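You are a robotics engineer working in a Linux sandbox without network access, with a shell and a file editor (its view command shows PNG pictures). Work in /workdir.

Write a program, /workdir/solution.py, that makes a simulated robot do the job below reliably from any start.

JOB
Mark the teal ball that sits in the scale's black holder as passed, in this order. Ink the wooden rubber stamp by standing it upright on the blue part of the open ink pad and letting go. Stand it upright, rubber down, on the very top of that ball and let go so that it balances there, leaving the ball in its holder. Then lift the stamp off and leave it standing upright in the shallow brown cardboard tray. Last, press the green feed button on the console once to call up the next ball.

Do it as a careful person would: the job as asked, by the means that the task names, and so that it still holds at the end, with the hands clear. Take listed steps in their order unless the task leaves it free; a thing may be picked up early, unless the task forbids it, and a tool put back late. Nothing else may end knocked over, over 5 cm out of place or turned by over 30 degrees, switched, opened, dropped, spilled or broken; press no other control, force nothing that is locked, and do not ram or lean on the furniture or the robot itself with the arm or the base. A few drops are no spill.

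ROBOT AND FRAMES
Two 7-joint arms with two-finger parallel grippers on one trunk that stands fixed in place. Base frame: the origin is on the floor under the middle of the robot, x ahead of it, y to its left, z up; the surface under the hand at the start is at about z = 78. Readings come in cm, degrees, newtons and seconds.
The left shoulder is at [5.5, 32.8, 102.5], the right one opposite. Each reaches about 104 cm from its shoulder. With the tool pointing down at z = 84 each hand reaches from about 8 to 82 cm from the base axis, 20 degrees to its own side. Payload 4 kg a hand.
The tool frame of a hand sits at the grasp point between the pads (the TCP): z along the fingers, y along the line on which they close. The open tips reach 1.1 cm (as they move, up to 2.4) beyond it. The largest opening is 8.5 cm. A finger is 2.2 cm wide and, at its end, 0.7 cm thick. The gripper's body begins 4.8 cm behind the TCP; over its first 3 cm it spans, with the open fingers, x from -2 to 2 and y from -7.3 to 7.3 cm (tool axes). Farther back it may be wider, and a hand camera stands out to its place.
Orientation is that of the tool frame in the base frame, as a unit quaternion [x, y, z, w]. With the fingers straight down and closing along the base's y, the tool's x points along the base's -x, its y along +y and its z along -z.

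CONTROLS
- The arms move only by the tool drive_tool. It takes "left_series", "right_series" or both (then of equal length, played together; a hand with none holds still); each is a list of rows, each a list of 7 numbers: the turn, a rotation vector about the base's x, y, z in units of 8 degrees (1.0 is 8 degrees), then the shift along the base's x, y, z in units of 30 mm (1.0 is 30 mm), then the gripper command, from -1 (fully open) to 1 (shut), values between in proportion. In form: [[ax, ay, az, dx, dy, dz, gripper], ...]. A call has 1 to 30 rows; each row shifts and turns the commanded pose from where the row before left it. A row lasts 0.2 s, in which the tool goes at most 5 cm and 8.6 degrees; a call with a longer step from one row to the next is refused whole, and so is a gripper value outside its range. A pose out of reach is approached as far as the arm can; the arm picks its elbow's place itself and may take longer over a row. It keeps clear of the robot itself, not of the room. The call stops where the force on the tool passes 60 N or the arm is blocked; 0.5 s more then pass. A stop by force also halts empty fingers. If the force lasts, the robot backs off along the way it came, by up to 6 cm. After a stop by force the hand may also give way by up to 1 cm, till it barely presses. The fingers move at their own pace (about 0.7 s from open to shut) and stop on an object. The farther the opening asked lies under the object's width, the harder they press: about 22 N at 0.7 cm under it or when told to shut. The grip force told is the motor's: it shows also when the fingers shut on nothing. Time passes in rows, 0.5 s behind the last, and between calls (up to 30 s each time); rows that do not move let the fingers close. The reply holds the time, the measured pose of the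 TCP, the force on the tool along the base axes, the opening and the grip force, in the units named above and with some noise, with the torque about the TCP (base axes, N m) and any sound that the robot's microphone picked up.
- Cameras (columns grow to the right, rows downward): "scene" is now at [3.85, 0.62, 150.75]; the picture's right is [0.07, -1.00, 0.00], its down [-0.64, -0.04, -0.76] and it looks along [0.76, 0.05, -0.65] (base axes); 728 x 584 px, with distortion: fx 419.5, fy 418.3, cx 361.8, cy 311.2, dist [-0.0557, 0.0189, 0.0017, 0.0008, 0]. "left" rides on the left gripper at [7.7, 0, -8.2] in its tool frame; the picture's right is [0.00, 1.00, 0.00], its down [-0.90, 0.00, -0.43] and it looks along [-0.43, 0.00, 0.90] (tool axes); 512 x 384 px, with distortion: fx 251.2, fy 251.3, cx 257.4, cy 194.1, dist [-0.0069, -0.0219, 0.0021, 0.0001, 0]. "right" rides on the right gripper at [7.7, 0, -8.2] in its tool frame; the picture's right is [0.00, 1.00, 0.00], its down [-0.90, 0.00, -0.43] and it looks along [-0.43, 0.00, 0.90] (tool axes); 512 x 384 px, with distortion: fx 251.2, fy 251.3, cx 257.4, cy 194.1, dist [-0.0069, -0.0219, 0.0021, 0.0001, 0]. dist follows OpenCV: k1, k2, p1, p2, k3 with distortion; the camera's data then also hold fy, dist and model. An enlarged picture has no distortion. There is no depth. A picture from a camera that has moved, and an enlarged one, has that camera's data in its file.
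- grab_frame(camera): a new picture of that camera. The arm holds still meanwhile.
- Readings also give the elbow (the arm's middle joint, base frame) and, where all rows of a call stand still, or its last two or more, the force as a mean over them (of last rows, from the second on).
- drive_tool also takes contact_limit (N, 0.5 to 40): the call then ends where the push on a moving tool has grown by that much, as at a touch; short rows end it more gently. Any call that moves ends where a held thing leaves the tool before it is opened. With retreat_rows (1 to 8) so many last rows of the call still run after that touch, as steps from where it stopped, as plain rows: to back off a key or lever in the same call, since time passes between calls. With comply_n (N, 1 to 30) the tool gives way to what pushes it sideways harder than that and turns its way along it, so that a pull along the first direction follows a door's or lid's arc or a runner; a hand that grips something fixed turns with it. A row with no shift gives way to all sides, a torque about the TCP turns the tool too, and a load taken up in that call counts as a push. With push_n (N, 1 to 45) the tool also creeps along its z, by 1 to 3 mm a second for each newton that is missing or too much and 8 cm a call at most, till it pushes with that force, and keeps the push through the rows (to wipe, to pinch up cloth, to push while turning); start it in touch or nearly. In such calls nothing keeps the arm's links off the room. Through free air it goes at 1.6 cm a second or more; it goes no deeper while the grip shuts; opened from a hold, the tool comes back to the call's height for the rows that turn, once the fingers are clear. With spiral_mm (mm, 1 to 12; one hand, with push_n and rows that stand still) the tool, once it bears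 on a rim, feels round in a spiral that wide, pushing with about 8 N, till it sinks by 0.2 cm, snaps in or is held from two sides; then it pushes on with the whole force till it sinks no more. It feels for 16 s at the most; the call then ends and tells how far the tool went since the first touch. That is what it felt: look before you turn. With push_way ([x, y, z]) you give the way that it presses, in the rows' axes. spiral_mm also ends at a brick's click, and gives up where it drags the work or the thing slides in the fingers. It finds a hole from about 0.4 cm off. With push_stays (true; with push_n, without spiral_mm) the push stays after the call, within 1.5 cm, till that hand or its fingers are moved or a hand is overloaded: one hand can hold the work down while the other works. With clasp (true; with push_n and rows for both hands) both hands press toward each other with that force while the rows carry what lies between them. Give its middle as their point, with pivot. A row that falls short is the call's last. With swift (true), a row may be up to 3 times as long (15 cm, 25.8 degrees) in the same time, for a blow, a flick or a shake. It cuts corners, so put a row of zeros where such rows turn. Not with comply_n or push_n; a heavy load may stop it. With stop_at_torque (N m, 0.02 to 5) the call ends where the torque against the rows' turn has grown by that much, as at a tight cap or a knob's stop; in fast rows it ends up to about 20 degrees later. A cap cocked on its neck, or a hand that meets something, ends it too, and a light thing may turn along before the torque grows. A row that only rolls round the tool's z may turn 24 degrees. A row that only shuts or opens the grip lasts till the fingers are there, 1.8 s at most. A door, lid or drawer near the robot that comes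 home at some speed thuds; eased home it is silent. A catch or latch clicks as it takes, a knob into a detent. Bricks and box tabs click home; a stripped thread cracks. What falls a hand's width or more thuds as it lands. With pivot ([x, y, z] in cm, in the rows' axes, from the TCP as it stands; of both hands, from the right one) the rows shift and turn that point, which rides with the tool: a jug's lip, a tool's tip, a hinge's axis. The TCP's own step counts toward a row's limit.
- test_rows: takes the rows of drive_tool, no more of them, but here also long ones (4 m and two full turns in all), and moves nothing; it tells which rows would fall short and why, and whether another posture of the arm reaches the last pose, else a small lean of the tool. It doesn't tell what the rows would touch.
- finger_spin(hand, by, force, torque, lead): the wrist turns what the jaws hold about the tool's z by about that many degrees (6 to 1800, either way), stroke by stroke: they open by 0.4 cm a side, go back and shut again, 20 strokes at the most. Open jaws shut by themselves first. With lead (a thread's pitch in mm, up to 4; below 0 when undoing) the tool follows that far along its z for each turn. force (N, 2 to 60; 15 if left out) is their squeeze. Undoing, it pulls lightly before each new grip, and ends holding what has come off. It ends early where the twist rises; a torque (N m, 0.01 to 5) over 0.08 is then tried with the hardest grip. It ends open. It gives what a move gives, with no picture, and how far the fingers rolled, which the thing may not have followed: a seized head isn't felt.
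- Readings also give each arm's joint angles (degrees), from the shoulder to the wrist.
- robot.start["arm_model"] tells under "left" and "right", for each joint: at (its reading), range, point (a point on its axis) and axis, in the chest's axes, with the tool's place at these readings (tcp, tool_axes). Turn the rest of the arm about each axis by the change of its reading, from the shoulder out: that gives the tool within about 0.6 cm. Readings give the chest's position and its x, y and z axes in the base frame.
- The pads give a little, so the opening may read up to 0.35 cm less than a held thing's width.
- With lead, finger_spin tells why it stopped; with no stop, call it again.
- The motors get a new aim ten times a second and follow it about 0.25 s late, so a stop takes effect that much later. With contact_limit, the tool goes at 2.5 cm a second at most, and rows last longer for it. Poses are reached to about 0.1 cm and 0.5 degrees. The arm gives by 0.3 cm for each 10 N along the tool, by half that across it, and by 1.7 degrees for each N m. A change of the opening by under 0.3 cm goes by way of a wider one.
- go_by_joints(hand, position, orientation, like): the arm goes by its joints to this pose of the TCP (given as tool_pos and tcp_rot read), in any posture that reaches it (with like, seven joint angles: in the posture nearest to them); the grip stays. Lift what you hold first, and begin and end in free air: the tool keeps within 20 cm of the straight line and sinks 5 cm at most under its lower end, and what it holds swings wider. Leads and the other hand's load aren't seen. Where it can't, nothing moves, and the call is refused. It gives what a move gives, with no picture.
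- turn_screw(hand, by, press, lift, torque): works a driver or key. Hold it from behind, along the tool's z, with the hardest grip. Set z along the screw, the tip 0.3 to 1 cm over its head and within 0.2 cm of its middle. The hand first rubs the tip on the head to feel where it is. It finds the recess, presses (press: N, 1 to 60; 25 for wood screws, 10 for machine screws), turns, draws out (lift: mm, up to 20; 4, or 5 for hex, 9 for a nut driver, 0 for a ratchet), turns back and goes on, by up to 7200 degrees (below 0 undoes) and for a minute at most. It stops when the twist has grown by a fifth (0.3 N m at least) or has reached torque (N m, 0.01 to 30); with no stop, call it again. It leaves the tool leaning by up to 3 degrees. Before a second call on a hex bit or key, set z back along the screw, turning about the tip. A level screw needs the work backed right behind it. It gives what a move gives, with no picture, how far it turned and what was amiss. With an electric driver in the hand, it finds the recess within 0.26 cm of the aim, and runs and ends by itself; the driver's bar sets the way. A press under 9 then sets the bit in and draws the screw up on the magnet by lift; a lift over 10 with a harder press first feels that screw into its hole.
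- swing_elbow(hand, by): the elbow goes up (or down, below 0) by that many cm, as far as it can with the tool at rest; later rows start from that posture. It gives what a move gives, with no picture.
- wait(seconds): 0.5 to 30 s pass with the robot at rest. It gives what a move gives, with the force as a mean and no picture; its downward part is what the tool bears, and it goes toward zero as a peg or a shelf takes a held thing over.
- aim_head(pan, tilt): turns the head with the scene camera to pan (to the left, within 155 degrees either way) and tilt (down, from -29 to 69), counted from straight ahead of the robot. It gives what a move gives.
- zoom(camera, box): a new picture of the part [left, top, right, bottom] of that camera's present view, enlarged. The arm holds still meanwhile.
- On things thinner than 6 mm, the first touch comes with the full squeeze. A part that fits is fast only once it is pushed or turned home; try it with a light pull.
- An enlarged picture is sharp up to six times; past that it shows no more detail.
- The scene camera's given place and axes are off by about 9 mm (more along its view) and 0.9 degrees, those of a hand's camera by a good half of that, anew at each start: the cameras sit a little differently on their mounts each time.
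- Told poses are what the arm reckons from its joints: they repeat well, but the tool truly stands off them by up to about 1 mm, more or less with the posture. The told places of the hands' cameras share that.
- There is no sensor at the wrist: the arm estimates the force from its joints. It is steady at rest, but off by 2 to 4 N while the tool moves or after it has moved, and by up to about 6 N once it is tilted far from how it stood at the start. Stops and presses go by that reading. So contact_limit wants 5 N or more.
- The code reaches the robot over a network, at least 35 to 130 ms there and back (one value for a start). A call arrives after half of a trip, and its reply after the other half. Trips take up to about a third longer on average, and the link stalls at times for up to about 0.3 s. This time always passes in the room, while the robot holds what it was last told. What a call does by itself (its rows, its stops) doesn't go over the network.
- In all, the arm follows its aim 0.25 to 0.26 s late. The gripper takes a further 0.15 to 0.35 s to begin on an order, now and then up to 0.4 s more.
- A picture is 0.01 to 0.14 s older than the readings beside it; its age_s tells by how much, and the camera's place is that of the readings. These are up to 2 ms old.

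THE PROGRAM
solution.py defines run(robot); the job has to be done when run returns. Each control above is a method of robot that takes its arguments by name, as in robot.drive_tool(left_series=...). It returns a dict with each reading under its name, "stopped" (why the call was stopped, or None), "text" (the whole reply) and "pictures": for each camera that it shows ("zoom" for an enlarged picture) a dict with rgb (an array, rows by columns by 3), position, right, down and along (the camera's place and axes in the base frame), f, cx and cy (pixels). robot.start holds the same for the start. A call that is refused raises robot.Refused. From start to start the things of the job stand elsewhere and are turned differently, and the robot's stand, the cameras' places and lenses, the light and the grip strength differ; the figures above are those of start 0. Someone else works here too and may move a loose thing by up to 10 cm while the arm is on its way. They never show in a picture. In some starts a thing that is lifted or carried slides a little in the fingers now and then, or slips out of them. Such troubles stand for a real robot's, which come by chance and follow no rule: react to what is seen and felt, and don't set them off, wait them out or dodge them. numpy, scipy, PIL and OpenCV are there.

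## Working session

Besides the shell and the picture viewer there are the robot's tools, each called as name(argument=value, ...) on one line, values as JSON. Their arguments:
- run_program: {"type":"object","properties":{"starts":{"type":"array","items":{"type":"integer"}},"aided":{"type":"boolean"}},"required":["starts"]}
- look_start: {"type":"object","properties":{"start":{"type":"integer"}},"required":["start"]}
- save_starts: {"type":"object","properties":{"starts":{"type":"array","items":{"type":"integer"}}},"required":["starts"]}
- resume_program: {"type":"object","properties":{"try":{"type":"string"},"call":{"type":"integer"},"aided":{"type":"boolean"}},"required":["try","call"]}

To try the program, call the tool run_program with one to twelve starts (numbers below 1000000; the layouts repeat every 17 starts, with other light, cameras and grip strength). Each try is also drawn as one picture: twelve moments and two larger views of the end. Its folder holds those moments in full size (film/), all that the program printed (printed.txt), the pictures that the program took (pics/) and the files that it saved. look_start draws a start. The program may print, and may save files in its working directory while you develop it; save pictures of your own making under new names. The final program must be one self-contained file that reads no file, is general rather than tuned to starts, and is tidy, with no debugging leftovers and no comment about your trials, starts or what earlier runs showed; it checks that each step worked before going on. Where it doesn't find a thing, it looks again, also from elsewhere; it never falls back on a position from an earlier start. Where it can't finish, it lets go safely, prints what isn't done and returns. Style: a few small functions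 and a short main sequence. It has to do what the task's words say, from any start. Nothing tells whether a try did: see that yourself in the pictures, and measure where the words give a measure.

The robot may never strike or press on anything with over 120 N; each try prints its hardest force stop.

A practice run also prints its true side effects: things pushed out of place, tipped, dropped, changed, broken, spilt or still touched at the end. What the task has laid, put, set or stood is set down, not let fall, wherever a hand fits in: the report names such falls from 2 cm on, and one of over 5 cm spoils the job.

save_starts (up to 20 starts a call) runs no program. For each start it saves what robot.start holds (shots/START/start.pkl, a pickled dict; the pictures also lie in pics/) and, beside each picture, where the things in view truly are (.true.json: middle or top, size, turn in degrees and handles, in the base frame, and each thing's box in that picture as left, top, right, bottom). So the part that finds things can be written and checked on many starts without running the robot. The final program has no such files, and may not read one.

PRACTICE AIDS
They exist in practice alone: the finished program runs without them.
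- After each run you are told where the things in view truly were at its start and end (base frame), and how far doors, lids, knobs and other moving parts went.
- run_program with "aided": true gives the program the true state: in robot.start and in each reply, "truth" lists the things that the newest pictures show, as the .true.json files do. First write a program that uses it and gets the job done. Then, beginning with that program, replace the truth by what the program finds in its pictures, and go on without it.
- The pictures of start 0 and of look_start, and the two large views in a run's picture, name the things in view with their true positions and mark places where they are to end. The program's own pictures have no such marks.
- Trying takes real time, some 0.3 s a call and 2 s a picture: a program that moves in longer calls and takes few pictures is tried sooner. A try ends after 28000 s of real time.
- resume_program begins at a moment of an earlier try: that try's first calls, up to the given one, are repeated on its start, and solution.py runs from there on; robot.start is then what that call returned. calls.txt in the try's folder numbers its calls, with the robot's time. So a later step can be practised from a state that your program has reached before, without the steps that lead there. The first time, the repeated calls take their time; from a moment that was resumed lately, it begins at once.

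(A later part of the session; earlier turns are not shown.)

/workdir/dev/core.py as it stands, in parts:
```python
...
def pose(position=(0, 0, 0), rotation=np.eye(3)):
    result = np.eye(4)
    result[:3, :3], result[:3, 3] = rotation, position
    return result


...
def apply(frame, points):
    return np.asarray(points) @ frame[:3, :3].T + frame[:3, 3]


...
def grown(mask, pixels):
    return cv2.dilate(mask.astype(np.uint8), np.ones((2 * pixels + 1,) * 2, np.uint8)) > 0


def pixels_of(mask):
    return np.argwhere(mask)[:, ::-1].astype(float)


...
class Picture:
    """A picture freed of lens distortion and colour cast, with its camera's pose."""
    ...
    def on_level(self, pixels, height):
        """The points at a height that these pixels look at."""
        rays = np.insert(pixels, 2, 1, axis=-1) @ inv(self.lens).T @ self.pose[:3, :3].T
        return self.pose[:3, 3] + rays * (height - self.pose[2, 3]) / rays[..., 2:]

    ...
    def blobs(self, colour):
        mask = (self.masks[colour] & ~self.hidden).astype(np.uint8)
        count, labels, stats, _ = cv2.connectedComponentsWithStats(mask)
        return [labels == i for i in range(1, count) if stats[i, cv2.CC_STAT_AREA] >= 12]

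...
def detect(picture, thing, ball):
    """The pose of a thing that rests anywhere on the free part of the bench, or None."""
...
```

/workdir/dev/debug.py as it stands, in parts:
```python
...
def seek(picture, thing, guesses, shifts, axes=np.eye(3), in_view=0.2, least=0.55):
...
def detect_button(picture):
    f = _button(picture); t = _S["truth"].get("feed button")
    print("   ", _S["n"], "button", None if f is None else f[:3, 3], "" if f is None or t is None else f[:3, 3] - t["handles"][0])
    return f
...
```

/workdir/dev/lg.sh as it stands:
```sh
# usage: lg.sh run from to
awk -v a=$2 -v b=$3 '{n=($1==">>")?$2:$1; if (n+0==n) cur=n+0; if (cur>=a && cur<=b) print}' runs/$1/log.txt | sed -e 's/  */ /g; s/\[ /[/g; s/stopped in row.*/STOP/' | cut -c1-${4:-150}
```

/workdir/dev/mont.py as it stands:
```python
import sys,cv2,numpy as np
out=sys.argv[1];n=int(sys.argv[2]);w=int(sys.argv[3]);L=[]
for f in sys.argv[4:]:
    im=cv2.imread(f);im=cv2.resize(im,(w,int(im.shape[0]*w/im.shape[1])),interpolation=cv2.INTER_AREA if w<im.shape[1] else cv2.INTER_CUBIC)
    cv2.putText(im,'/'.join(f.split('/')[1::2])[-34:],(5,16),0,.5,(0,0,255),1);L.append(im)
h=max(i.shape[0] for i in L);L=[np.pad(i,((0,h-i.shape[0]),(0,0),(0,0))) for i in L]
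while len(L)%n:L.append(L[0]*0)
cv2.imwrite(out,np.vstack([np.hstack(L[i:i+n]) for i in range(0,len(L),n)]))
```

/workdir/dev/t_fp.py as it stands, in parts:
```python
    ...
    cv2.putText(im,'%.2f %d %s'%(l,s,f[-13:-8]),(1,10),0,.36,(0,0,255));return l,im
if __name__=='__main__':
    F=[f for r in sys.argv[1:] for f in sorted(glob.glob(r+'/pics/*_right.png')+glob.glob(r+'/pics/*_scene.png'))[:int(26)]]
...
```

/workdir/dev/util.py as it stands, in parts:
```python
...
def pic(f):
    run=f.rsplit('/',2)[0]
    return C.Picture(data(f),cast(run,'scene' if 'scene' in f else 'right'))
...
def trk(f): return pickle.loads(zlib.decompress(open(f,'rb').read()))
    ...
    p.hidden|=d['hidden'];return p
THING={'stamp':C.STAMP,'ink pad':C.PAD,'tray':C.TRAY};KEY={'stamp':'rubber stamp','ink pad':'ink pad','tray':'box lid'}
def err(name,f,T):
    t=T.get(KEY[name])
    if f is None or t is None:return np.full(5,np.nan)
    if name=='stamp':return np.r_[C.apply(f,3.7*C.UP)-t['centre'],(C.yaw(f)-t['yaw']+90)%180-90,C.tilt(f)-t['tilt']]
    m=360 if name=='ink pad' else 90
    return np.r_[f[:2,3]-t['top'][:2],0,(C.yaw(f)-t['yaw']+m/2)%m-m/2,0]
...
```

```bash
cd /workdir; grep -E "button|>>" runs/011_start3/log.txt | sed -n 18,50p | cut -c1-100; grep -E "held|w 0.0" runs/011_start3/log.txt | cut -c1-150
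```

```text
    96 button None 
    98 button None 
    99 button [69.62  8.99 84.3 ] [-1.18  0.49  0.  ]
    101 button None 
    103 button [70.76  8.63 84.3 ] [-0.04  0.13 -0.  ]
    104 button None 
    106 button [70.78  8.53 84.3 ] [-0.02  0.03 -0.  ]
    107 button None 
    109 button None 
    110 button [69.62  8.99 84.3 ] [-1.18  0.49  0.  ]
    112 button None 
    114 button None 
    115 button [69.63  8.97 84.3 ] [-1.17  0.47  0.  ]
    117 button None 
press_feed: the feed button is not to be seen
  >> 117 free_hand
  >> 119 press_feed
    120 button [70.71  8.57 84.3 ] [-0.09  0.07 -0.  ]
    121 button None 
    123 button None 
    124 button [69.62  8.99 84.3 ] [-1.18  0.49  0.  ]
    126 button None 
    128 button [70.73  8.61 84.3 ] [-0.07  0.11 -0.  ]
    129 button None 
    131 button [70.76  8.57 84.3 ] [-0.04  0.07 -0.  ]
    132 button None 
    134 button None 
    135 button [69.61  8.99 84.3 ] [-1.19  0.49  0.  ]
    137 button None 
    139 button None 
    140 button [69.62  8.99 84.3 ] [-1.18  0.49  0.  ]
    142 button None 
press_feed: the feed button is not to be seen
    38 held stamp OK 0.82 at [ 46.65 -24.58  81.92] d [ 0.04 -0.14 -1.14] tilt 0.3 err [-0.04 -0.06 -1.08] yaw 80/81.0 tilt 1 cpu 0.1
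    44 held stamp OK 0.84 at [48.83 -8.29 81.14] d [ 0.    0.01 -0.22] tilt 0.4 err [ 0.13 -0.06 -1.36] yaw 145/146.0 tilt 1 cpu 0.1
    59 held stamp OK 0.95 at [48.87 -8.31 84.42] d [-0.04  0.02  0.03] tilt 0.6 err [ 0.07 -0.05  0.02] yaw 145/145.0 tilt 1 cpu 0.1
    65 held stamp OK 0.91 at [ 74.84 -26.78 126.01] d [-0.02  0.04 -0.09] tilt 0.5 err [ 0.04 -0.01 -0.09] yaw 165/165.0 tilt 1 cpu 0.1
    79 held stamp OK 0.93 at [ 57.44 -16.72 128.08] d [-0.01  0.06  0.25] tilt 0.9 err [0.02 0.03 0.08] yaw 165/165.0 tilt 1 cpu 0.1
    85 held stamp OK 0.90 at [49.09 33.78 79.9 ] d [ 0.07  0.08 -0.59] tilt 0.5 err [ 0.1   0.15 -0.4 ] yaw -132/-132.0 tilt 0 cpu 0.1
282 drive 306.1 [67.28  7.57 96.47] [  24   46  -32   70 -124  -48  120] gap 11.5@5 F [-3.8, 1.9, -0.4] w 0.0   
283 drive 310.4 [70.45  8.43 87.87] [  25   55  -29   67 -118  -42  115] gap 3.8@10 F [-4.2, 3.6, -2.8] w 0.0 15  
284 drive 316.0 [70.42  8.49 86.49] [  26   56  -28   68 -117  -41  113] gap 2.4@10 F [-5.6, -0.1, 7.2] w 0.0 14  click, thud
285 drive 316.9 [70.38  8.37 88.23] [  25   55  -29   67 -120  -43  117] gap 4.1@10 F [-3.7, 1.6, -0.3] w 0.0   
286 drive 318.4 [67.32  7.56 96.41] [  23   47  -34   69 -124  -49  120] gap 11.1@5 F [-2.7, 1.5, -1.2] w 0.0   
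```

```bash
cd /workdir; ls runs/011_start3/pics | grep -E "^10[0-9]" | grep png; python3 dev/mont.py dev/a.png 3 512 runs/011_start6/dbg_049.jpg runs/011_start6/dbg_050.jpg runs/011_start15/dbg_066.jpg runs/011_start15/dbg_073.jpg runs/011_start3/dbg_038.jpg runs/011_start3/dbg_044.jpg; sh dev/lg.sh 011_start15 100 140
```

```text
102_right.png
104_zoom.png
100 drive 142.5 [47.62 2.46 85.27] [32 47 -28 80 -144 -65 60] gap 7.5@0 F [-0.4, 0.1, -2.1] w 1.52 
 101 held stamp OK 0.93 at [45.68 4.86 83.74] d [0. 0.21 0.08] tilt 88.7 err [-0.03 0.03 -0.27] yaw 40/-140.0 tilt 89 cpu 0.1
ink_stamp: the arm cannot get there
 >> 101 free_hand
102 go_by 143.8 [47.15 2.82 90.93] [30 43 -31 76 -147 -72 63] gap 9.5@5 F [-1.2, 0.5, -0.5] w 1.52 like 1 
 >> 102 set_down
103 drive 149.1 [47.92 2.09 81.54] [30 50 -29 82 -142 -60 58] gap 3.8@0 F [-1.3, -0.3, 2.2] w 1.52 10 
104 drive 152.5 [47.91 2.15 80.64] [30 51 -29 82 -141 -59 57] gap 2.9@0 F [-2.6, 0.9, 0.4] w 1.52 5 STOP
105 drive 154.1 [47.94 2.06 80.64] [30 51 -29 82 -141 -59 57] gap 2.9@0 F [-2.1, 1.1, 0.5] w 5.41 
106 drive 155.6 [47.23 2.92 90.64] [30 44 -33 76 -145 -72 61] gap 9.2@5 F [-1.7, 0.3, -0.5] w 5.41 
107 wait 157.7 [47.21 2.9 90.59] [30 44 -33 76 -145 -72 61] gap 9.2@5 F [-1.7, 1.1, 0.2] w 5.41 
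 >> 107 ink_stamp
 >> 107 pick_up
 107 grip heading -50 pitch 78 x_z 0.21 in stamp [0.01 1.19 2.95] 3.6 cpu 0.0
108 go_by 159.0 [47.44 3.45 92.6 ] [30 42 -33 76 -144 -72 61] gap 9.5@5 F [-2.3, -2.5, -1.3] w 5.41 like 1 
109 go_by 159.8 [47.48 3.6 92.52] [31 42 -33 75 -144 -73 61] gap 9.8@5 F [-2.1, -1.4, -0.2] w 5.41 like 1 
110 go_by 160.7 [47.13 3.18 90.24] [32 44 -30 76 -146 -72 61] gap 10.6@5 F [-0.6, 0.2, 2.1] w 5.41 like 0 
 111 track stamp OK 0.93 at [46.08 4.44 78.93] d [0.1 -0.15 -0.23] tilt 90.3 err [0.02 -0.03 -0.58] yaw 39/-140.0 tilt 89 cpu 0.1
112 drive 164.0 [47.71 2.46 84.07] [32 48 -28 80 -143 -64 58] gap 6.4@0 F [-1.3, 0.4, 1.4] w 5.41 15 
 113 track stamp OK 0.92 at [46.05 4.47 78.99] d [-0.03 0.04 0.06] tilt 89.5 err [-0.01 0.01 -0.47] yaw 39/-140.0 tilt 89 cpu 0.1
114 drive 166.3 [47.89 2.14 80.49] [32 51 -28 82 -141 -60 56] gap 2.8@0 F [-1.1, -1.7, 6.6] w 3.61 15 
115 drive 168.9 [47.88 2.22 80.62] [32 51 -28 82 -141 -60 56] gap 2.8@0 F [-1.1, -1.5, 8.2] w 1.52 
116 drive 170.1 [47.97 2.16 85.28] [31 47 -29 79 -144 -65 60] gap 7.6@0 F [-1.6, 1.7, -1.3] w 1.52 
 117 held stamp OK 0.92 at [46.08 4.61 83.76] d [-0.07 0.2 0.11] tilt 88.4 err [0.02 0.04 -0.34] yaw 39/-140.0 tilt 89 cpu 0.1
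ink_stamp: the arm cannot get there
 >> 117 free_hand
118 go_by 171.4 [47.19 2.8 90.92] [30 44 -32 76 -147 -72 63] gap 9.3@5 F [0.1, 0.0, -0.6] w 1.56 like 2 
 >> 118 set_down
119 drive 176.9 [47.59 2.06 82.33] [30 49 -30 82 -142 -61 58] gap 4.6@0 F [-1.7, 0.8, 1.1] w 1.56 10 STOP
120 drive 178.5 [47.63 2.12 82.34] [30 49 -30 82 -142 -61 58] gap 4.7@0 F [-1.4, -0.1, 1.2] w 1.56 5 STOP
121 drive 180.0 [47.63 2.12 82.34] [30 50 -30 82 -142 -61 58] gap 4.6@0 F [-1.0, -0.6, 0.5] w 1.56 5 STOP
122 drive 181.6 [47.63 2.13 82.34] [30 50 -30 82 -142 -61 58] gap 4.6@0 F [-0.8, 0.2, -0.3] w 5.41 
123 drive 182.9 [47.01 2.77 92.34] [29 43 -35 75 -146 -74 63] gap 8.7@5 F [0.4, 0.6, -2.2] w 5.41 
124 wait 185.0 [47.03 2.8 92.3 ] [29 43 -35 75 -146 -74 63] gap 8.8@5 F [0.2, 0.2, -1.4] w 5.41 
 >> 124 ink_stamp
 >> 124 pick_up
 124 grip heading -50 pitch 78 x_z 0.21 in stamp [0.01 1.18 2.95] 3.6 cpu 0.0
125 go_by 185.9 [46.91 3.07 92.05] [31 43 -32 75 -146 -74 62] gap 9.9@5 F [-2.3, 0.5, -0.1] w 5.41 like 1 
 126 track stamp OK 0.92 at [45.62 4.52 78.87] d [-0.05 -0.05 -2.04] tilt 90.3 err [-0.02 -0.03 -0.65] yaw 40/-140.0 tilt 89 cpu 0.1
127 drive 189.9 [47.26 2.58 84. ] [32 48 -30 81 -142 -64 57] gap 6.2@0 F [-0.8, 0.2, 0.8] w 5.41 15 
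 128 track stamp OK 0.93 at [45.64 4.57 79. ] d [0.01 0.06 0.14] tilt 89.5 err [-0.01 0.02 -0.46] yaw 39/-140.0 tilt 89 cpu 0.1
129 drive 192.2 [47.47 2.35 80.47] [32 51 -28 82 -141 -60 56] gap 2.7@0 F [-3.1, 0.5, 4.4] w 3.61 15 
130 drive 194.1 [47.5 2.36 80.61] [32 51 -28 82 -141 -60 56] gap 2.8@0 F [-2.7, -0.6, 6.8] w 1.52 
131 drive 195.3 [47.46 2.22 85.2 ] [31 47 -30 80 -143 -65 59] gap 7.5@0 F [-1.5, 0.6, -0.1] w 1.52 
 132 held stamp OK 0.92 at [45.56 4.65 83.69] d [-0.04 0.21 0.09] tilt 88.5 err [0.01 0.09 -0.32] yaw 39/-140.0 tilt 89 cpu 0.1
ink_stamp: the arm cannot get there
 >> 132 free_hand
133 go_by 196.6 [47.17 2.79 90.91] [29 44 -33 76 -146 -72 63] gap 9.1@5 F [-1.0, -0.5, -0.3] w 1.52 like 3 
 >> 133 set_down
134 drive 201.9 [47.63 2.03 81.49] [30 50 -30 83 -141 -60 58] gap 3.7@0 F [-1.0, -0.4, 0.5] w 1.52 10 
135 drive 205.3 [47.66 2.09 80.66] [30 51 -30 83 -141 -59 57] gap 3.0@0 F [-0.4, 0.0, 1.6] w 1.52 5 STOP
136 drive 207.1 [47.66 2.09 80.66] [30 51 -30 83 -141 -59 57] gap 3.0@0 F [-0.4, 0.0, 1.2] w 5.41 
137 drive 208.5 [47.04 2.7 90.64] [29 44 -34 77 -145 -71 62] gap 8.8@5 F [-2.7, 0.7, 0.6] w 5.41 
138 wait 210.6 [47.04 2.71 90.58] [29 44 -34 77 -145 -71 62] gap 8.8@5 F [-2.5, 0.4, 0.6] w 5.41 
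 >> 138 ink_stamp
 >> 138 pick_up
 138 grip heading -50 pitch 78 x_z 0.21 in stamp [0.01 1.18 2.95] 3.6 cpu 0.1
139 go_by 212.1 [48.09 1.27 92.46] [28 42 -33 77 -144 -73 61] gap 8.5@5 F [-1.4, 0.7, -0.9] w 5.41 like 2 
140 go_by 212.9 [48.07 1.44 92.37] [29 42 -33 77 -143 -73 60] gap 8.9@5 F [-2.3, -0.8, -0.2] w 5.41 like 3 
```

View /workdir/dev/a.png

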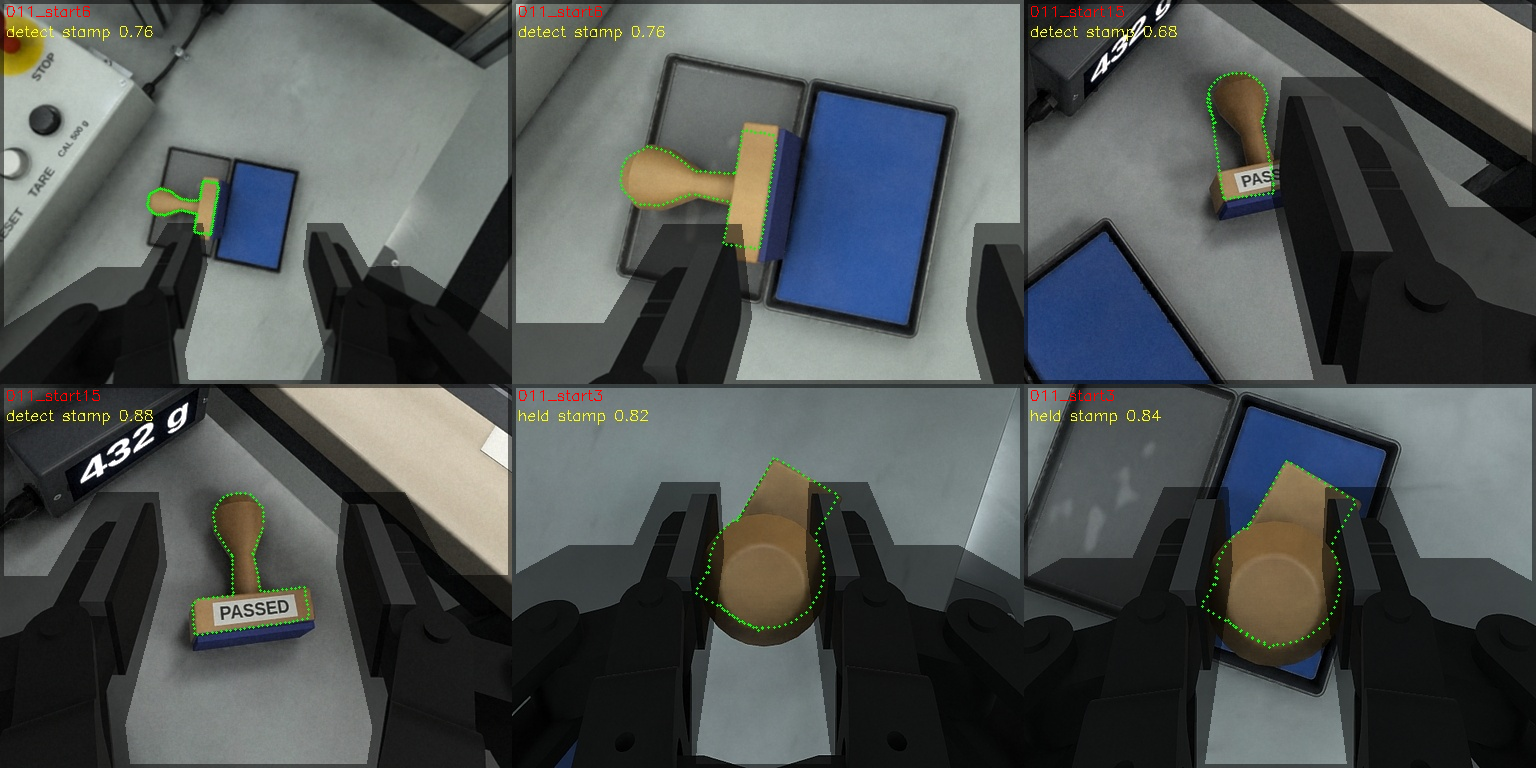

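```bash
cd /workdir; ls runs/011_start3/pics | grep png | tr '\n' ' ' | cut -c1-900; python3 dev/mont.py dev/a.png 3 512 runs/011_start3/pics/102_right.png runs/011_start3/pics/104_zoom.png runs/010_start0/pics/100_right.png
```

```text
000_left.png 000_right.png 000_scene.png 001_scene.png 011_right.png 012_zoom.png 014_zoom.png 016_zoom.png 022_zoom.png 025_zoom.png 027_right.png 028_scene.png 030_zoom.png 031_right.png 032_scene.png 034_zoom.png 035_right.png 036_zoom.png 039_zoom.png 042_zoom.png 046_zoom.png 051_right.png 054_zoom.png 062_zoom.png 063_right.png 065_zoom.png 068_zoom.png 073_zoom.png 078_zoom.png 080_zoom.png 087_zoom.png 090_zoom.png 092_zoom.png 097_zoom.png 102_right.png 104_zoom.png 111_zoom.png 112_right.png 113_right.png 114_scene.png 116_zoom.png 118_right.png 119_scene.png 121_zoom.png 123_right.png 124_zoom.png 126_right.png 127_zoom.png 130_right.png 131_scene.png 133_zoom.png 135_right.png 136_scene.png 138_zoom.png 141_right.png 142_zoom.png 144_right.png 145_scene.png 147_zoom.png 149_right.png 150_zoom.png 152_right.png 153_zoom.png 155_right.png 156_scene.png 158_zoom.png 160_right.pn[ WARN:0@0.021] global loadsave.cpp:275 findDecoder imread_('runs/010_start0/pics/100_right.png'): can't open/read file: check file path/integrity
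Traceback (most recent call last):
  File "/workdir/dev/mont.py", line 4, in <module>
    im=cv2.imread(f);im=cv2.resize(im,(w,int(im.shape[0]*w/im.shape[1])),interpolation=cv2.INTER_AREA if w<im.shape[1] else cv2.INTER_CUBIC)
                                             ^^^^^^^^
AttributeError: 'NoneType' object has no attribute 'shape'
```

View /workdir/dev/a.png

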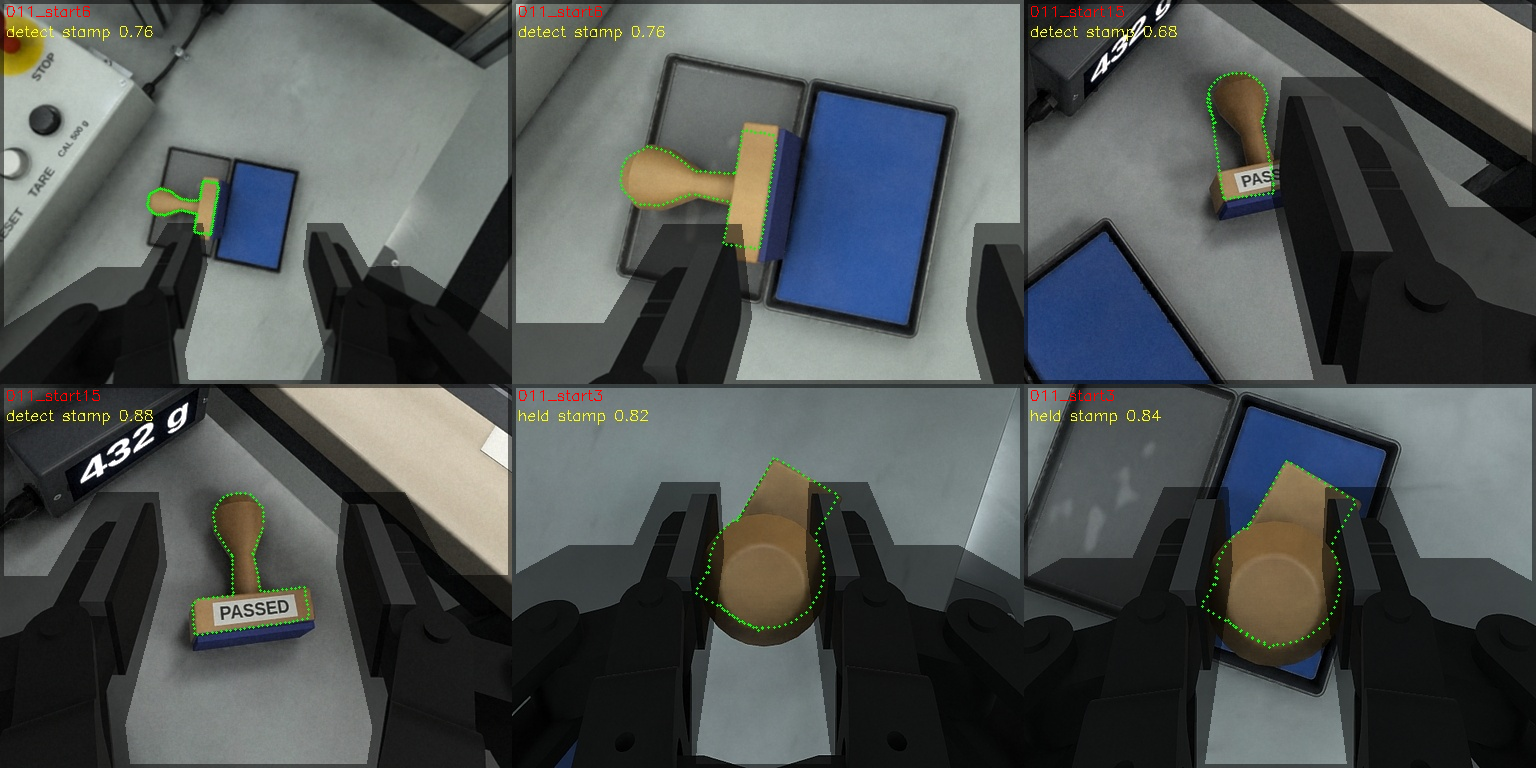

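```bash
cd /workdir; cat > dev/t_btn.py <<'EOF'
from util import *
import sys
run=sys.argv[1];out=[]
for f in sys.argv[2:]:
    p=pic(f'/workdir/runs/{run}/pics/{f}.png');print(f,C.detect_button(p) is not None)
    im=p.rgb[:,:,::-1].copy()
    for col,c in(('green',(0,0,255)),('blue',(0,255,255))):
        m=p.masks[col];im[m&C.grown(~m,1)]=c
        for b in p.blobs(col):
            s=p.on_level(C.pixels_of(b),C.BUTTON_TOP-.15);w=4*np.sqrt(np.linalg.eigvalsh(np.cov(s[:,:2].T))+1e-9)
            if w[0]>.8:print('  ',col,s.mean(0),w)
    out.append(im)
cv2.imwrite('/workdir/dev/a.png',np.hstack(out))
EOF
cd dev; python3 t_btn.py 011_start3 116_zoom 123_right 124_zoom
```

```text
116_zoom False
   green [78.62 15.06 84.15] [1.52 1.62]
   green [77.48  4.1  84.15] [ 3.84 12.4 ]
   green [77.54  2.19 84.15] [1.01 1.27]
   green [71.22  8.51 84.15] [2.26 2.96]
   blue [87.38 23.88 84.15] [0.89 1.  ]
   blue [84.75 24.12 84.15] [0.88 3.11]
   blue [80.89 25.32 84.15] [1.27 1.8 ]
   blue [71.3   3.84 84.15] [2.26 2.86]
123_right False
   green [77.46  4.49 84.15] [ 3.22 11.37]
   green [71.31  8.85 84.15] [2.04 2.89]
   blue [69.39 26.48 84.15] [1.69 6.42]
   blue [71.37  4.08 84.15] [1.9 2.9]
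   blue [47.33 -4.96 84.15] [ 6.38 10.18]
124_zoom False
   green [78.59 15.32 84.15] [1.53 1.59]
   green [77.39  4.37 84.15] [ 3.81 12.26]
   green [77.43  2.5  84.15] [1.01 1.27]
   green [71.25  8.8  84.15] [2.27 3.08]
   blue [71.31  4.05 84.15] [2.08 3.11]
```

View /workdir/dev/a.png

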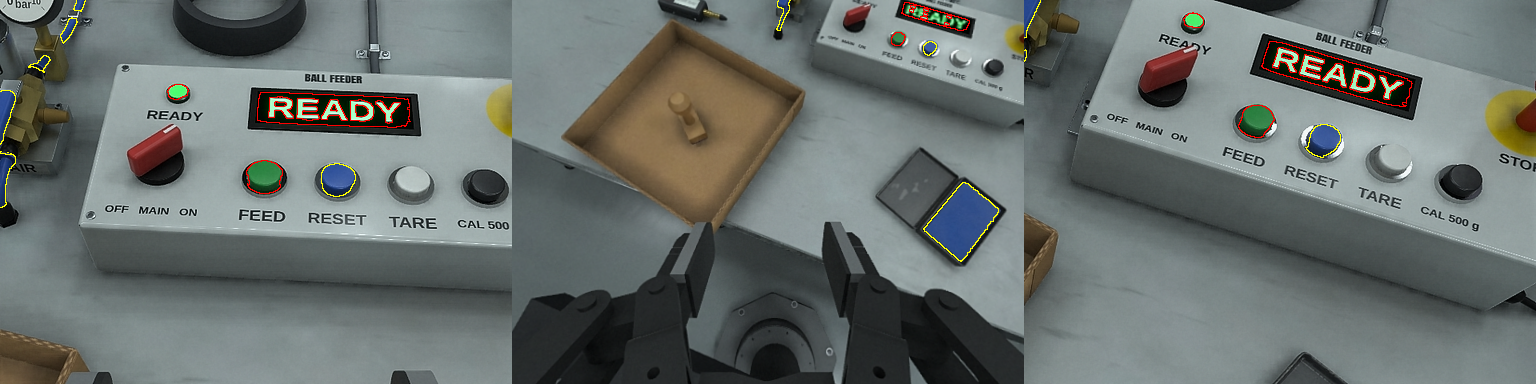

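```bash
cd /workdir; grep -E "^(119|120|121) " runs/011_start15/log.txt | cut -c90-420; grep -E "held" runs/011_start15/log.txt | cut -c1-140 | tail -12; grep -hE "w 0.0 .*thud|slipped" runs/008*/log.txt | cut -c1-160; ls runs/008_start1 | head -5; sed -n 119,122p runs/011_start15/calls.txt | cut -c1-300
```

```text
7, 0.8, 1.1] w 1.56 10 stopped in row 24 (right hand): the force on the tool changed by as much as was asked; the commanded pose now lies on the row's line, as far along as the tool got 
4, -0.1, 1.2] w 1.56 5 stopped in row 4 (right hand): the force on the tool changed by as much as was asked; the commanded pose now lies on the row's line, as far along as the tool got 
0, -0.6, 0.5] w 1.56 5 stopped in row 5 (right hand): the force on the tool changed by as much as was asked; the commanded pose now lies on the row's line, as far along as the tool got 
    61 held stamp OK 0.91 at [ 56.64 -13.23  84.15] d [ 0.01  0.04 -0.1 ] tilt 1.2 err [ 0.1  -0.08 -0.35] yaw 153/153.0 tilt 1 cpu 0.1
    83 held stamp OK 0.96 at [ 54.86 -24.14  84.09] d [-0.07  0.02 -0.18] tilt 89.1 err [ 0.11  0.02 -0.25] yaw 53/-126.0 tilt 89 cpu 0.1
    101 held stamp OK 0.93 at [45.68  4.86 83.74] d [0.   0.21 0.08] tilt 88.7 err [-0.03  0.03 -0.27] yaw 40/-140.0 tilt 89 cpu 0.1
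    117 held stamp OK 0.92 at [46.08  4.61 83.76] d [-0.07  0.2   0.11] tilt 88.4 err [ 0.02  0.04 -0.34] yaw 39/-140.0 tilt 89 cpu 0.1
    132 held stamp OK 0.92 at [45.56  4.65 83.69] d [-0.04  0.21  0.09] tilt 88.5 err [ 0.01  0.09 -0.32] yaw 39/-140.0 tilt 89 cpu 0.1
    148 held stamp OK 0.94 at [45.82  4.74 83.78] d [-0.02  0.26  0.07] tilt 88.6 err [-0.04  0.07 -0.23] yaw 39/-140.0 tilt 89 cpu 0.1
    163 held stamp OK 0.93 at [45.78  4.7  83.8 ] d [0.11 0.24 0.06] tilt 88.2 err [ 0.02  0.04 -0.28] yaw 39/-140.0 tilt 89 cpu 0.1
    179 held stamp OK 0.93 at [45.97  4.66 83.88] d [-0.01  0.21  0.08] tilt 88.6 err [ 0.03  0.11 -0.24] yaw 40/-140.0 tilt 89 cpu 0.1
    195 held stamp OK 0.92 at [45.74  4.74 83.68] d [0.04 0.27 0.05] tilt 88.6 err [ 0.01  0.09 -0.33] yaw 40/-140.0 tilt 89 cpu 0.1
    211 held stamp OK 0.95 at [45.67  4.67 83.77] d [-0.05  0.17  0.01] tilt 88.2 err [-0.06  0.03 -0.32] yaw 40/-140.0 tilt 89 cpu 0.1
    227 held stamp OK 0.94 at [45.68  4.66 83.79] d [-0.14  0.15  0.02] tilt 88.6 err [ 0.02  0.09 -0.32] yaw 39/-140.0 tilt 89 cpu 0.1
    243 held stamp OK 0.95 at [45.74  4.57 83.82] d [-0.1   0.14  0.08] tilt 88.4 err [ 0.    0.03 -0.28] yaw 40/-140.0 tilt 88 cpu 0.1
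mark_ball: the stamp slipped out of the fingers
169 drive 274.9 [65.36 18.32 86.46] [ 50  57   4  59  29  39 -57] gap 0.9@5 F [-2.3, -3.3, 10.2] w 0.0 14  click, thud
40 drive 59.2 [ 54.19 -12.27  91.96] [  46   31    0  112 -109  -46   54] gap 9.5@4 F [-3.2, -0.1, -1.0] w 0.0 15 stopped in row 4 (right hand): the held thing 
ink_stamp: the stamp slipped out of the fingers
63 go_by 94.4 [ 56.91 -17.21 134.97] [  28   12  -29   79 -100  -85   92] gap 12.2@10 F [-2.7, 2.5, 0.8] w 0.0 like [1 0 1 0 0 0 0] stopped (right hand): the he
mark_ball: the stamp slipped out of the fingers
63 go_by 94.1 [ 48.03 -16.13 109.13] [  58   31    7   84 -132  -95   69] gap 5.5@10 F [0.2, -1.2, -2.5] w 0.0 like [-2  0 -3  0  1 -1 -1]  thud
mark_ball: the stamp slipped out of the fingers
121 drive 200.9 [65.35 18.39 86.39] [  38   60  -27   58 -118  -50  108] gap 0.9@5 F [-1.8, -3.5, 8.0] w 0.0 14  click, thud
calls.txt
dbg_036.jpg
dbg_038.jpg
dbg_040.jpg
dbg_044.jpg
119 176.9 s drive_tool
120 178.5 s drive_tool
121 180.0 s drive_tool
122 181.6 s drive_tool
```

```bash
cd /workdir; for s in 1 3 6; do echo "== $s"; grep -vE "ball|detect" runs/009_start$s/log.txt | awk '/ w [0-3]\./ || /track stamp/ || /slip/' | sed -e 's/  */ /g; s/\[ /[/g; s/stopped.*/STOP/' | sed -E 's/\[[-0-9 ]+\] gap [0-9.@]+//; s/like.*\]//' | cut -c1-140 | head -26; done
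```

```text
== 1
 38 track stamp OK iou 0.95 at [38.48 -13.98 77.99] d [-0.13 0.07 -0.01] tilt 0.1 err [0.09 -0.08 -0.01] yaw -37/-35.0 tilt 0
 40 track stamp OK iou 0.96 at [38.48 -13.96 78. ] d [-0. 0.02 0.01] tilt 0.1 err [0.09 -0.06 -0. ] yaw -36/-35.0 tilt 0
 42 track stamp OK iou 0.97 at [38.5 -13.95 78.02] d [0.02 0.02 0.02] tilt 0.1 err [0.1 -0.05 0.02] yaw -36/-35.0 tilt 0
43 drive 72.0 [38.45 -13.96 82.07]  F [-3.7, 2.2, 5.0] w 1.53 
44 drive 73.2 [38.39 -13.99 83.45]  F [-2.0, 1.7, 1.2] w 1.53 15 
45 drive 75.0 [35.24 -9.65 90.48]  F [-2.3, 0.0, 0.2] w 1.53 
 46 track stamp OK iou 0.93 at [35.71 -10.08 87.32] d [0.4 -0.46 0.88] tilt 1.6 err [0.33 -0.38 0.11] yaw -35/-30.0 tilt 18
47 go_by 76.7 [40.53 -8.69 100.32]  F [-2.6, 0.7, -0.8] w 1.53  
48 go_by 78.0 [42.32 -3.55 102.13]  F [-4.7, 0.7, -1.9] w 1.53  
49 go_by 79.7 [38.3 6.28 90.88]  F [-1.4, -1.5, 0.8] w 1.53  
53 go_by 82.0 [39.58 0.89 98. ]  F [-1.6, 1.8, -1.2] w 1.5  
54 go_by 83.9 [37.19 1.35 106.82]  F [-0.8, 1.1, 0.0] w 1.5  
57 go_by 85.8 [35.77 7.15 108.1 ]  F [-1.7, -0.9, 0.5] w 1.5  
59 go_by 87.9 [37.81 3.65 101.02]  F [-2.5, 1.3, 1.4] w 1.5  
60 go_by 89.6 [39.03 3.36 96.04]  F [-1.4, 0.1, 1.8] w 1.5  
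61 go_by 91.3 [38.24 6.13 90.94]  F [-1.5, -1.3, 0.9] w 1.5  
65 go_by 93.5 [39.53 0.78 97.99]  F [0.1, -0.1, 0.0] w 1.5  
66 go_by 95.5 [37.15 1.31 106.75]  F [-2.2, -1.2, -1.0] w 1.5  
69 go_by 97.6 [35.79 7.01 108.06]  F [-1.7, -0.3, -1.1] w 1.5  
71 go_by 99.9 [37.8 3.16 101.2 ]  F [-2.5, 2.1, 1.5] w 1.5  
72 go_by 101.6 [39.14 2.98 96.38]  F [-2.2, 1.2, 2.7] w 1.5  
73 go_by 103.1 [38.34 6.21 90.92]  F [-1.6, 0.6, 0.5] w 1.5  
77 go_by 105.3 [39.59 0.84 97.99]  F [-1.2, 0.8, 0.2] w 1.5  
78 go_by 107.3 [37.23 1.38 106.82]  F [-2.6, -0.6, -0.7] w 1.5  
81 go_by 109.2 [35.78 7.08 108.1 ]  F [-0.4, -0.2, -0.1] w 1.5  
83 go_by 111.2 [36.61 2.24 101.65]  F [-1.7, 2.2, 1.4] w 1.5  
== 3
 29 track stamp OK iou 0.96 at [46.57 -24.61 78. ] d [-0.19 -0.05 0.01] tilt 0.0 err [-0.03 -0.11 0. ] yaw 83/81.0 tilt 0
 31 track stamp OK iou 0.96 at [46.6 -24.61 78.02] d [0.03 -0. 0.01] tilt 0.1 err [-0. -0.12 0.02] yaw 83/81.0 tilt 0
 33 track stamp OK iou 0.97 at [46.58 -24.6 78.05] d [-0.02 0.02 0.04] tilt 0.1 err [-0.02 -0.1 0.05] yaw 83/81.0 tilt 0
34 drive 51.6 [46.64 -24.57 82.12]  F [-0.5, -0.6, 5.7] w 1.52 
35 drive 52.8 [46.61 -24.53 83.6 ]  F [-1.4, 0.5, 2.8] w 1.52 15 
36 drive 54.6 [45.72 -19.31 90.51]  F [-3.2, -1.4, 2.6] w 1.52 
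 37 track stamp OK iou 0.93 at [46.01 -18.51 87.5 ] d [0.31 0.81 1.06] tilt 18.0 err [0.11 -0.05 0.12] yaw 80/76.0 tilt 19
38 go_by 56.6 [50.28 -19.25 98.14]  F [-3.5, 1.5, 2.1] w 1.48  
39 go_by 58.1 [49.72 -13.12 98.53]  F [-3.3, 0.9, 2.5] w 1.48  
40 go_by 59.6 [42.28 -6.73 90.05]  F [-2.1, 3.4, 1.0] w 1.48  
44 go_by 61.8 [43.65 -3.91 97.06]  F [-2.6, 2.6, -0.8] w 1.48  
45 go_by 63.4 [42.35 -4.74 102.18]  F [-3.0, 3.5, -0.1] w 1.48  
46 go_by 65.2 [36.37 -4.54 103.21]  F [-3.1, 1.3, -1.1] w 1.48  
49 go_by 67.7 [37.99 8.42 104.16]  F [-3.0, 0.9, -0.6] w 1.48  
50 go_by 69.8 [39.87 20.08 106.74]  F [-3.4, 1.9, -0.6] w 1.48  
52 go_by 72.7 [52.54 0.04 99.21]  F [-1.9, 1.5, 1.1] w 1.48  
53 go_by 75.1 [51.53 -8.52 97.7 ]  F [-3.5, 4.6, 3.1] w 1.48  
54 go_by 77.7 [42.39 -6.83 90. ]  F [-3.8, 3.3, 0.4] w 1.48  
58 go_by 79.7 [41.96 -9.68 98.27]  F [-3.1, 3.1, 0.7] w 1.48  
59 go_by 81.3 [39.5 -10.78 101.3 ]  F [-3.2, 1.6, 0.5] w 1.48  
60 go_by 83.3 [36.35 -4.52 103.18]  F [-2.6, 0.8, 0.6] w 1.48  
63 go_by 85.8 [37.94 8.44 104.14]  F [-1.5, 0.9, -0.4] w 1.48  
64 go_by 88.0 [39.93 20.01 106.77]  F [-4.4, 1.0, -3.2] w 1.52  
66 go_by 90.7 [41.43 3.12 98.19]  F [-2.9, 3.7, 1.1] w 1.52  
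67 go_by 93.2 [43.01 -3.86 96.42]  F [-4.3, 2.4, 1.9] w 1.52  
68 go_by 95.9 [42.43 -6.95 90.01]  F [-4.1, 2.7, 0.5] w 1.52  
== 6
 30 track stamp OK iou 0.92 at [35.67 -6.19 77.99] d [0.04 -0.12 -0. ] tilt 0.0 err [0.17 -0.09 -0.01] yaw -178/-175.0 tilt 0
 32 track stamp OK iou 0.94 at [35.64 -6.23 78. ] d [-0.03 -0.04 0. ] tilt 0.0 err [0.15 -0.13 -0. ] yaw -177/-175.0 tilt 0
 34 track stamp OK iou 0.95 at [35.59 -6.26 78.01] d [-0.06 -0.04 0.01] tilt 0.1 err [0.09 -0.16 0.01] yaw -178/-175.0 tilt 0
35 drive 55.3 [35.65 -6.2 82.17]  F [0.4, -0.6, 1.7] w 1.51 
36 drive 56.5 [35.61 -6.18 83.51]  F [-0.1, 1.8, -3.0] w 1.48 15 
37 drive 58.4 [31.42 -2.76 90.47]  F [1.5, -1.8, -3.7] w 1.48 
 38 track stamp OK iou 0.90 at [31.06 -2.87 87.43] d [-0.31 -0.03 1.13] tilt 9.2 err [0. -0.2 0.29] yaw 173/177.0 tilt 17
41 go_by 61.6 [41.21 5.53 103.18]  F [-1.1, -1.5, -3.7] w 1.48  
42 go_by 64.1 [43.63 14.33 112.73]  F [-1.9, -0.6, -2.1] w 1.48  
43 go_by 66.6 [33.98 25.57 103.5 ]  F [-1.8, -1.6, -1.1] w 1.48  
45 go_by 69.3 [40.96 24.58 102.05]  F [-1.9, -1.6, -1.2] w 1.48  
46 go_by 71.8 [44.42 27.31 98.53]  F [-2.7, -1.1, -0.7] w 1.48  
47 go_by 74.2 [40.63 31.82 89.39]  F [-3.5, -0.7, -0.1] w 1.48  
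49 drive 78.3 [44.56 36.26 83.99]  F [-2.2, -0.3, 0.0] w 1.48 15 
50 drive 79.5 [44.66 36.48 83.31]  F [-2.2, -1.6, 6.7] w 1.48 15 
51 drive 81.3 [40.53 31.76 88.7 ]  F [-4.2, 0.0, -2.7] w 1.48 
52 go_by 82.9 [49.88 28.51 100.54]  F [-3.0, -0.2, -2.3] w 1.48  
53 go_by 84.9 [50.66 17.31 98.82]  F [-2.3, 0.7, -1.0] w 1.51  
54 go_by 87.6 [40.13 -1.11 90.41]  F [-2.4, 0.9, -3.0] w 1.51  
58 go_by 89.9 [41.69 -6.06 95.45]  F [-0.8, 0.4, -3.7] w 1.51  
59 go_by 91.5 [40.5 -6.66 100.04]  F [-0.4, -0.3, -2.8] w 1.51  
60 go_by 93.1 [37.74 -2.96 106.83]  F [-2.3, -2.9, -3.6] w 1.51  
62 go_by 95.1 [37.98 -7.3 101.22]  F [-0.4, -1.7, -1.5] w 1.51  
63 go_by 96.7 [39.74 -6.2 96.92]  F [-1.7, -1.2, -3.4] w 1.48  
64 go_by 98.3 [40.14 -1.17 90.39]  F [-0.7, -2.1, -0.8] w 1.51  
68 go_by 100.6 [43.26 -7.31 95.19]  F [-1.0, 0.2, -1.3] w 1.51  
```

```bash
cd /workdir; python3 - <<'EOF'
import re,glob
import numpy as np
for f in sorted(glob.glob('runs/0*/log.txt')):
    L=[]
    for l in open(f):
        m=re.match(r'(\d+) (\w+) ([\d.]+) \[([^\]]+)\].* w ([\d.]+)',l)
        if m:L.append((int(m[1]),float(m[3]),np.array(m[4].split(),float),float(m[5])))
    out=[];cur=None
    for a,b in zip(L,L[1:]):
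        held=lambda x:1.2<x[3]<3.2 and abs(x[3]-2.0)>.1
        if held(b) and not held(a):cur=dict(t0=b[1],d=0,w=[b[3]])
        elif cur is not None:
            cur['d']+=np.linalg.norm(b[2]-a[2])
            if held(b):
                if b[3]!=cur['w'][-1]:cur['w'].append(b[3])
            else:
                out.append('%s %.0fs %.0fcm%s'%('neck' if cur['w'][0]<2 else 'knob',b[1]-cur['t0'],cur['d'],' LOST' if b[3]<.5 else ''));cur=None
    if cur:out.append('held %.0fs %.0fcm'%(L[-1][1]-cur['t0'],cur['d']))
    print(f.split('/')[1],' | '.join(out))
EOF
```

```text
008_start1 knob 19s 56cm | knob 5s 29cm LOST | knob 23s 78cm | knob 26s 79cm | knob 28s 91cm
008_start15 knob 10s 34cm LOST
008_start3 knob 19s 52cm | knob 8s 57cm LOST
008_start6 knob 22s 51cm | knob 6s 33cm LOST
008_start9 knob 20s 51cm | knob 27s 81cm | knob 27s 105cm
009_start1 neck 85s 316cm
009_start3 neck 89s 428cm LOST
009_start6 neck 51s 219cm LOST
010_start0 knob 12s 29cm | knob 17s 75cm | knob 18s 90cm
011_start1 knob 11s 36cm | knob 1s 5cm LOST | knob 10s 20cm | knob 16s 76cm | knob 5s 37cm LOST
011_start15 knob 12s 33cm | knob 3s 20cm LOST | knob 17s 50cm | neck 13s 21cm | neck 13s 19cm | neck 13s 21cm | neck 13s 21cm | neck 12s 21cm | neck 12s 21cm | neck 13s 21cm | neck 13s 21cm | neck 13s 21cm | neck 13s 21cm
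011_start3 knob 16s 35cm | knob 16s 73cm | knob 19s 95cm
011_start6 knob 6s 25cm LOST
```

```bash
cd /workdir; cat > dev/t_seek.py <<'EOF'
from util import *
import sys
def repic(d):
    p=C.Picture.__new__(C.Picture);p.rgb,p.lens,p.pose,p.hidden,p.masks=d['rgb'],d['lens'],d['pose'],d['hidden'],d['masks'];return p
def rerun(d):
    p=repic(d);th=C.HELD_STAMP if d['kind']=='held' else THING[d['thing']]
    sc=[];L=C.likeness
    def like(*a):
        s=L(*a);sc.append(s);return s
    C.likeness=like
    try:f=C.detect(p,th,d['ball']) if d['kind']=='detect' else C.seek(p,th,d['guesses'],d['shifts'],d['axes'],d['in_view'],d['least'])
    finally:C.likeness=L
    return p,f,max(sc,default=0)
def true_stamp(t,f):
    return np.array(t['centre'])
if __name__=='__main__':
  rows=[]
  for fn in sorted(sum([glob.glob('/workdir/runs/'+a) for a in sys.argv[1:]],[])):
    d=trk(fn)
    if d['thing']!='stamp' or d['found'] is None or d['lens'][0,0] in (0,) or d['rgb'].shape[1]>600:continue
    t=d['truth'].get('rubber stamp')
    p,f,s=rerun(d)
    if f is None:print(fn[14:],'LOST %.2f'%s);continue
    e=err('stamp',f,d['truth']);v=np.array(t['centre'])-p.pose[:3,3];dist=np.linalg.norm(v);v/=dist
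    al=e[:3]@v;lat=np.linalg.norm(e[:3]-al*v);eye=C.apply(np.linalg.inv(f),p.pose[:3,3]);el=np.degrees(np.arcsin((eye[2]-3.7)/dist))
    rows.append((d['kind'],t['tilt']>45,dist,el,al,lat,e[4],s,fn[14:]))
  import collections
  G=collections.defaultdict(list)
  for r in rows:G[r[0],r[1],'sole' if r[3]<-12 else 'top' if r[3]>65 else 'side'].append(r)
  for k,v in sorted(G.items()):
    a=np.array([r[2:8] for r in v]);print(k,len(v),'dist %.0f along %.2f+-%.2f (max %.2f) lat %.2f (max %.2f) tilt %.1f score min %.2f'%(a[:,0].mean(),a[:,2].mean(),a[:,2].std(),abs(a[:,2]).max(),a[:,3].mean(),a[:,3].max(),abs(a[:,4]).max(),a[:,5].min()))
  for r in rows:
    if abs(r[4])>.9 or r[5]>.4:print(r[8],'dist %.0f el %.0f along %.2f lat %.2f tilt %.1f score %.2f'%r[2:8])
EOF
cd dev; time python3 t_seek.py '010*/trk*' '011*/trk*'
```

```text
('detect', False, 'side') 3 dist 41 along 0.38+-0.06 (max 0.46) lat 0.15 (max 0.16) tilt 0.8 score min 0.89
('detect', False, 'sole') 1 dist 41 along 3.04+-0.00 (max 3.04) lat 0.19 (max 0.19) tilt 112.2 score min 0.79
('detect', False, 'top') 4 dist 36 along -0.08+-0.38 (max 0.68) lat 0.11 (max 0.15) tilt 1.5 score min 0.84
('detect', True, 'side') 3 dist 30 along 0.87+-1.52 (max 2.06) lat 0.63 (max 1.19) tilt 77.6 score min 0.68
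('detect', True, 'sole') 23 dist 27 along 4.00+-0.87 (max 4.36) lat 0.56 (max 0.59) tilt 15.2 score min 0.59
('held', False, 'side') 5 dist 13 along 0.55+-0.52 (max 1.31) lat 0.21 (max 0.37) tilt 0.9 score min 0.82
('held', False, 'top') 18 dist 13 along 0.10+-0.16 (max 0.43) lat 0.10 (max 0.20) tilt 3.5 score min 0.88
('held', True, 'side') 11 dist 12 along 0.28+-0.03 (max 0.33) lat 0.10 (max 0.14) tilt 0.8 score min 0.92
('track', False, 'side') 5 dist 21 along 0.36+-0.54 (max 1.44) lat 0.08 (max 0.16) tilt 3.1 score min 0.79
('track', False, 'top') 33 dist 20 along 0.20+-0.21 (max 0.94) lat 0.08 (max 0.23) tilt 4.5 score min 0.83
('track', True, 'side') 23 dist 18 along 0.44+-0.40 (max 1.36) lat 0.17 (max 1.11) tilt 79.6 score min 0.56
010_start0/trk_093_track.pkz dist 22 el nan along 1.44 lat 0.06 tilt 3.1 score 0.79
011_start15/trk_030_detect.pkz dist 41 el -57 along 3.04 lat 0.19 tilt 112.2 score 0.79
011_start15/trk_066_detect.pkz dist 40 el 63 along -1.27 lat 1.19 tilt -77.6 score 0.68
011_start15/trk_068_track.pkz dist 24 el 59 along -1.36 lat 1.11 tilt -79.6 score 0.56
011_start15/trk_072_detect.pkz dist 24 el -11 along 1.83 lat 0.37 tilt -6.0 score 0.87
011_start15/trk_073_detect.pkz dist 24 el -10 along 2.06 lat 0.34 tilt -7.4 score 0.88
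011_start3/trk_038_held.pkz dist 13 el nan along 1.06 lat 0.22 tilt -0.7 score 0.82
011_start3/trk_044_held.pkz dist 13 el nan along 1.31 lat 0.37 tilt -0.6 score 0.84
011_start3/trk_091_track.pkz dist 23 el 79 along 0.94 lat 0.18 tilt 4.5 score 0.83
011_start6/trk_049_detect.pkz dist 26 el -14 along 4.12 lat 0.59 tilt -14.4 score 0.76
011_start6/trk_050_detect.pkz dist 26 el -13 along 4.33 lat 0.57 tilt -15.2 score 0.76
011_start6/trk_053_detect.pkz dist 26 el -14 along 4.05 lat 0.59 tilt -14.2 score 0.77
011_start6/trk_054_detect.pkz dist 26 el -13 along 4.36 lat 0.57 tilt -15.2 score 0.75
011_start6/trk_057_detect.pkz dist 26 el -14 along 3.95 lat 0.58 tilt -14.3 score 0.76
011_start6/trk_058_detect.pkz dist 26 el -13 along 4.34 lat 0.58 tilt -15.2 score 0.77
011_start6/trk_061_detect.pkz dist 26 el -14 along 4.04 lat 0.58 tilt -14.0 score 0.77
011_start6/trk_062_detect.pkz dist 26 el -13 along 4.33 lat 0.58 tilt -15.2 score 0.74
011_start6/trk_065_detect.pkz dist 26 el -14 along 3.95 lat 0.59 tilt -14.2 score 0.76
011_start6/trk_066_detect.pkz dist 26 el -13 along 4.32 lat 0.58 tilt -15.2 score 0.76
011_start6/trk_069_detect.pkz dist 26 el -14 along 4.06 lat 0.58 tilt -14.3 score 0.75
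011_start6/trk_070_detect.pkz dist 26 el -13 along 4.34 lat 0.58 tilt -15.1 score 0.74
011_start6/trk_073_detect.pkz dist 26 el -14 along 4.04 lat 0.59 tilt -14.5 score 0.75
011_start6/trk_074_detect.pkz dist 26 el -13 along 4.32 lat 0.57 tilt -15.0 score 0.74
011_start6/trk_077_detect.pkz dist 26 el -14 along 3.98 lat 0.59 tilt -14.1 score 0.75
011_start6/trk_078_detect.pkz dist 26 el -13 along 4.34 lat 0.58 tilt -15.0 score 0.76
011_start6/trk_081_detect.pkz dist 26 el -14 along 4.02 lat 0.58 tilt -14.3 score 0.75
011_start6/trk_082_detect.pkz dist 26 el -13 along 4.34 lat 0.57 tilt -15.2 score 0.76
011_start6/trk_085_detect.pkz dist 26 el -14 along 4.07 lat 0.58 tilt -14.3 score 0.77
011_start6/trk_086_detect.pkz dist 26 el -13 along 4.34 lat 0.58 tilt -15.0 score 0.74
011_start6/trk_089_detect.pkz dist 26 el -14 along 3.98 lat 0.59 tilt -14.6 score 0.76
011_start6/trk_090_detect.pkz dist 26 el -13 along 4.33 lat 0.57 tilt -15.0 score 0.74/workdir/dev/t_seek.py:25: RuntimeWarning: invalid value encountered in arcsin
  al=e[:3]@v;lat=np.linalg.norm(e[:3]-al*v);eye=C.apply(np.linalg.inv(f),p.pose[:3,3]);el=np.degrees(np.arcsin((eye[2]-3.7)/dist))

real	0m31.887s
user	0m31.081s
sys	0m0.786s
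```

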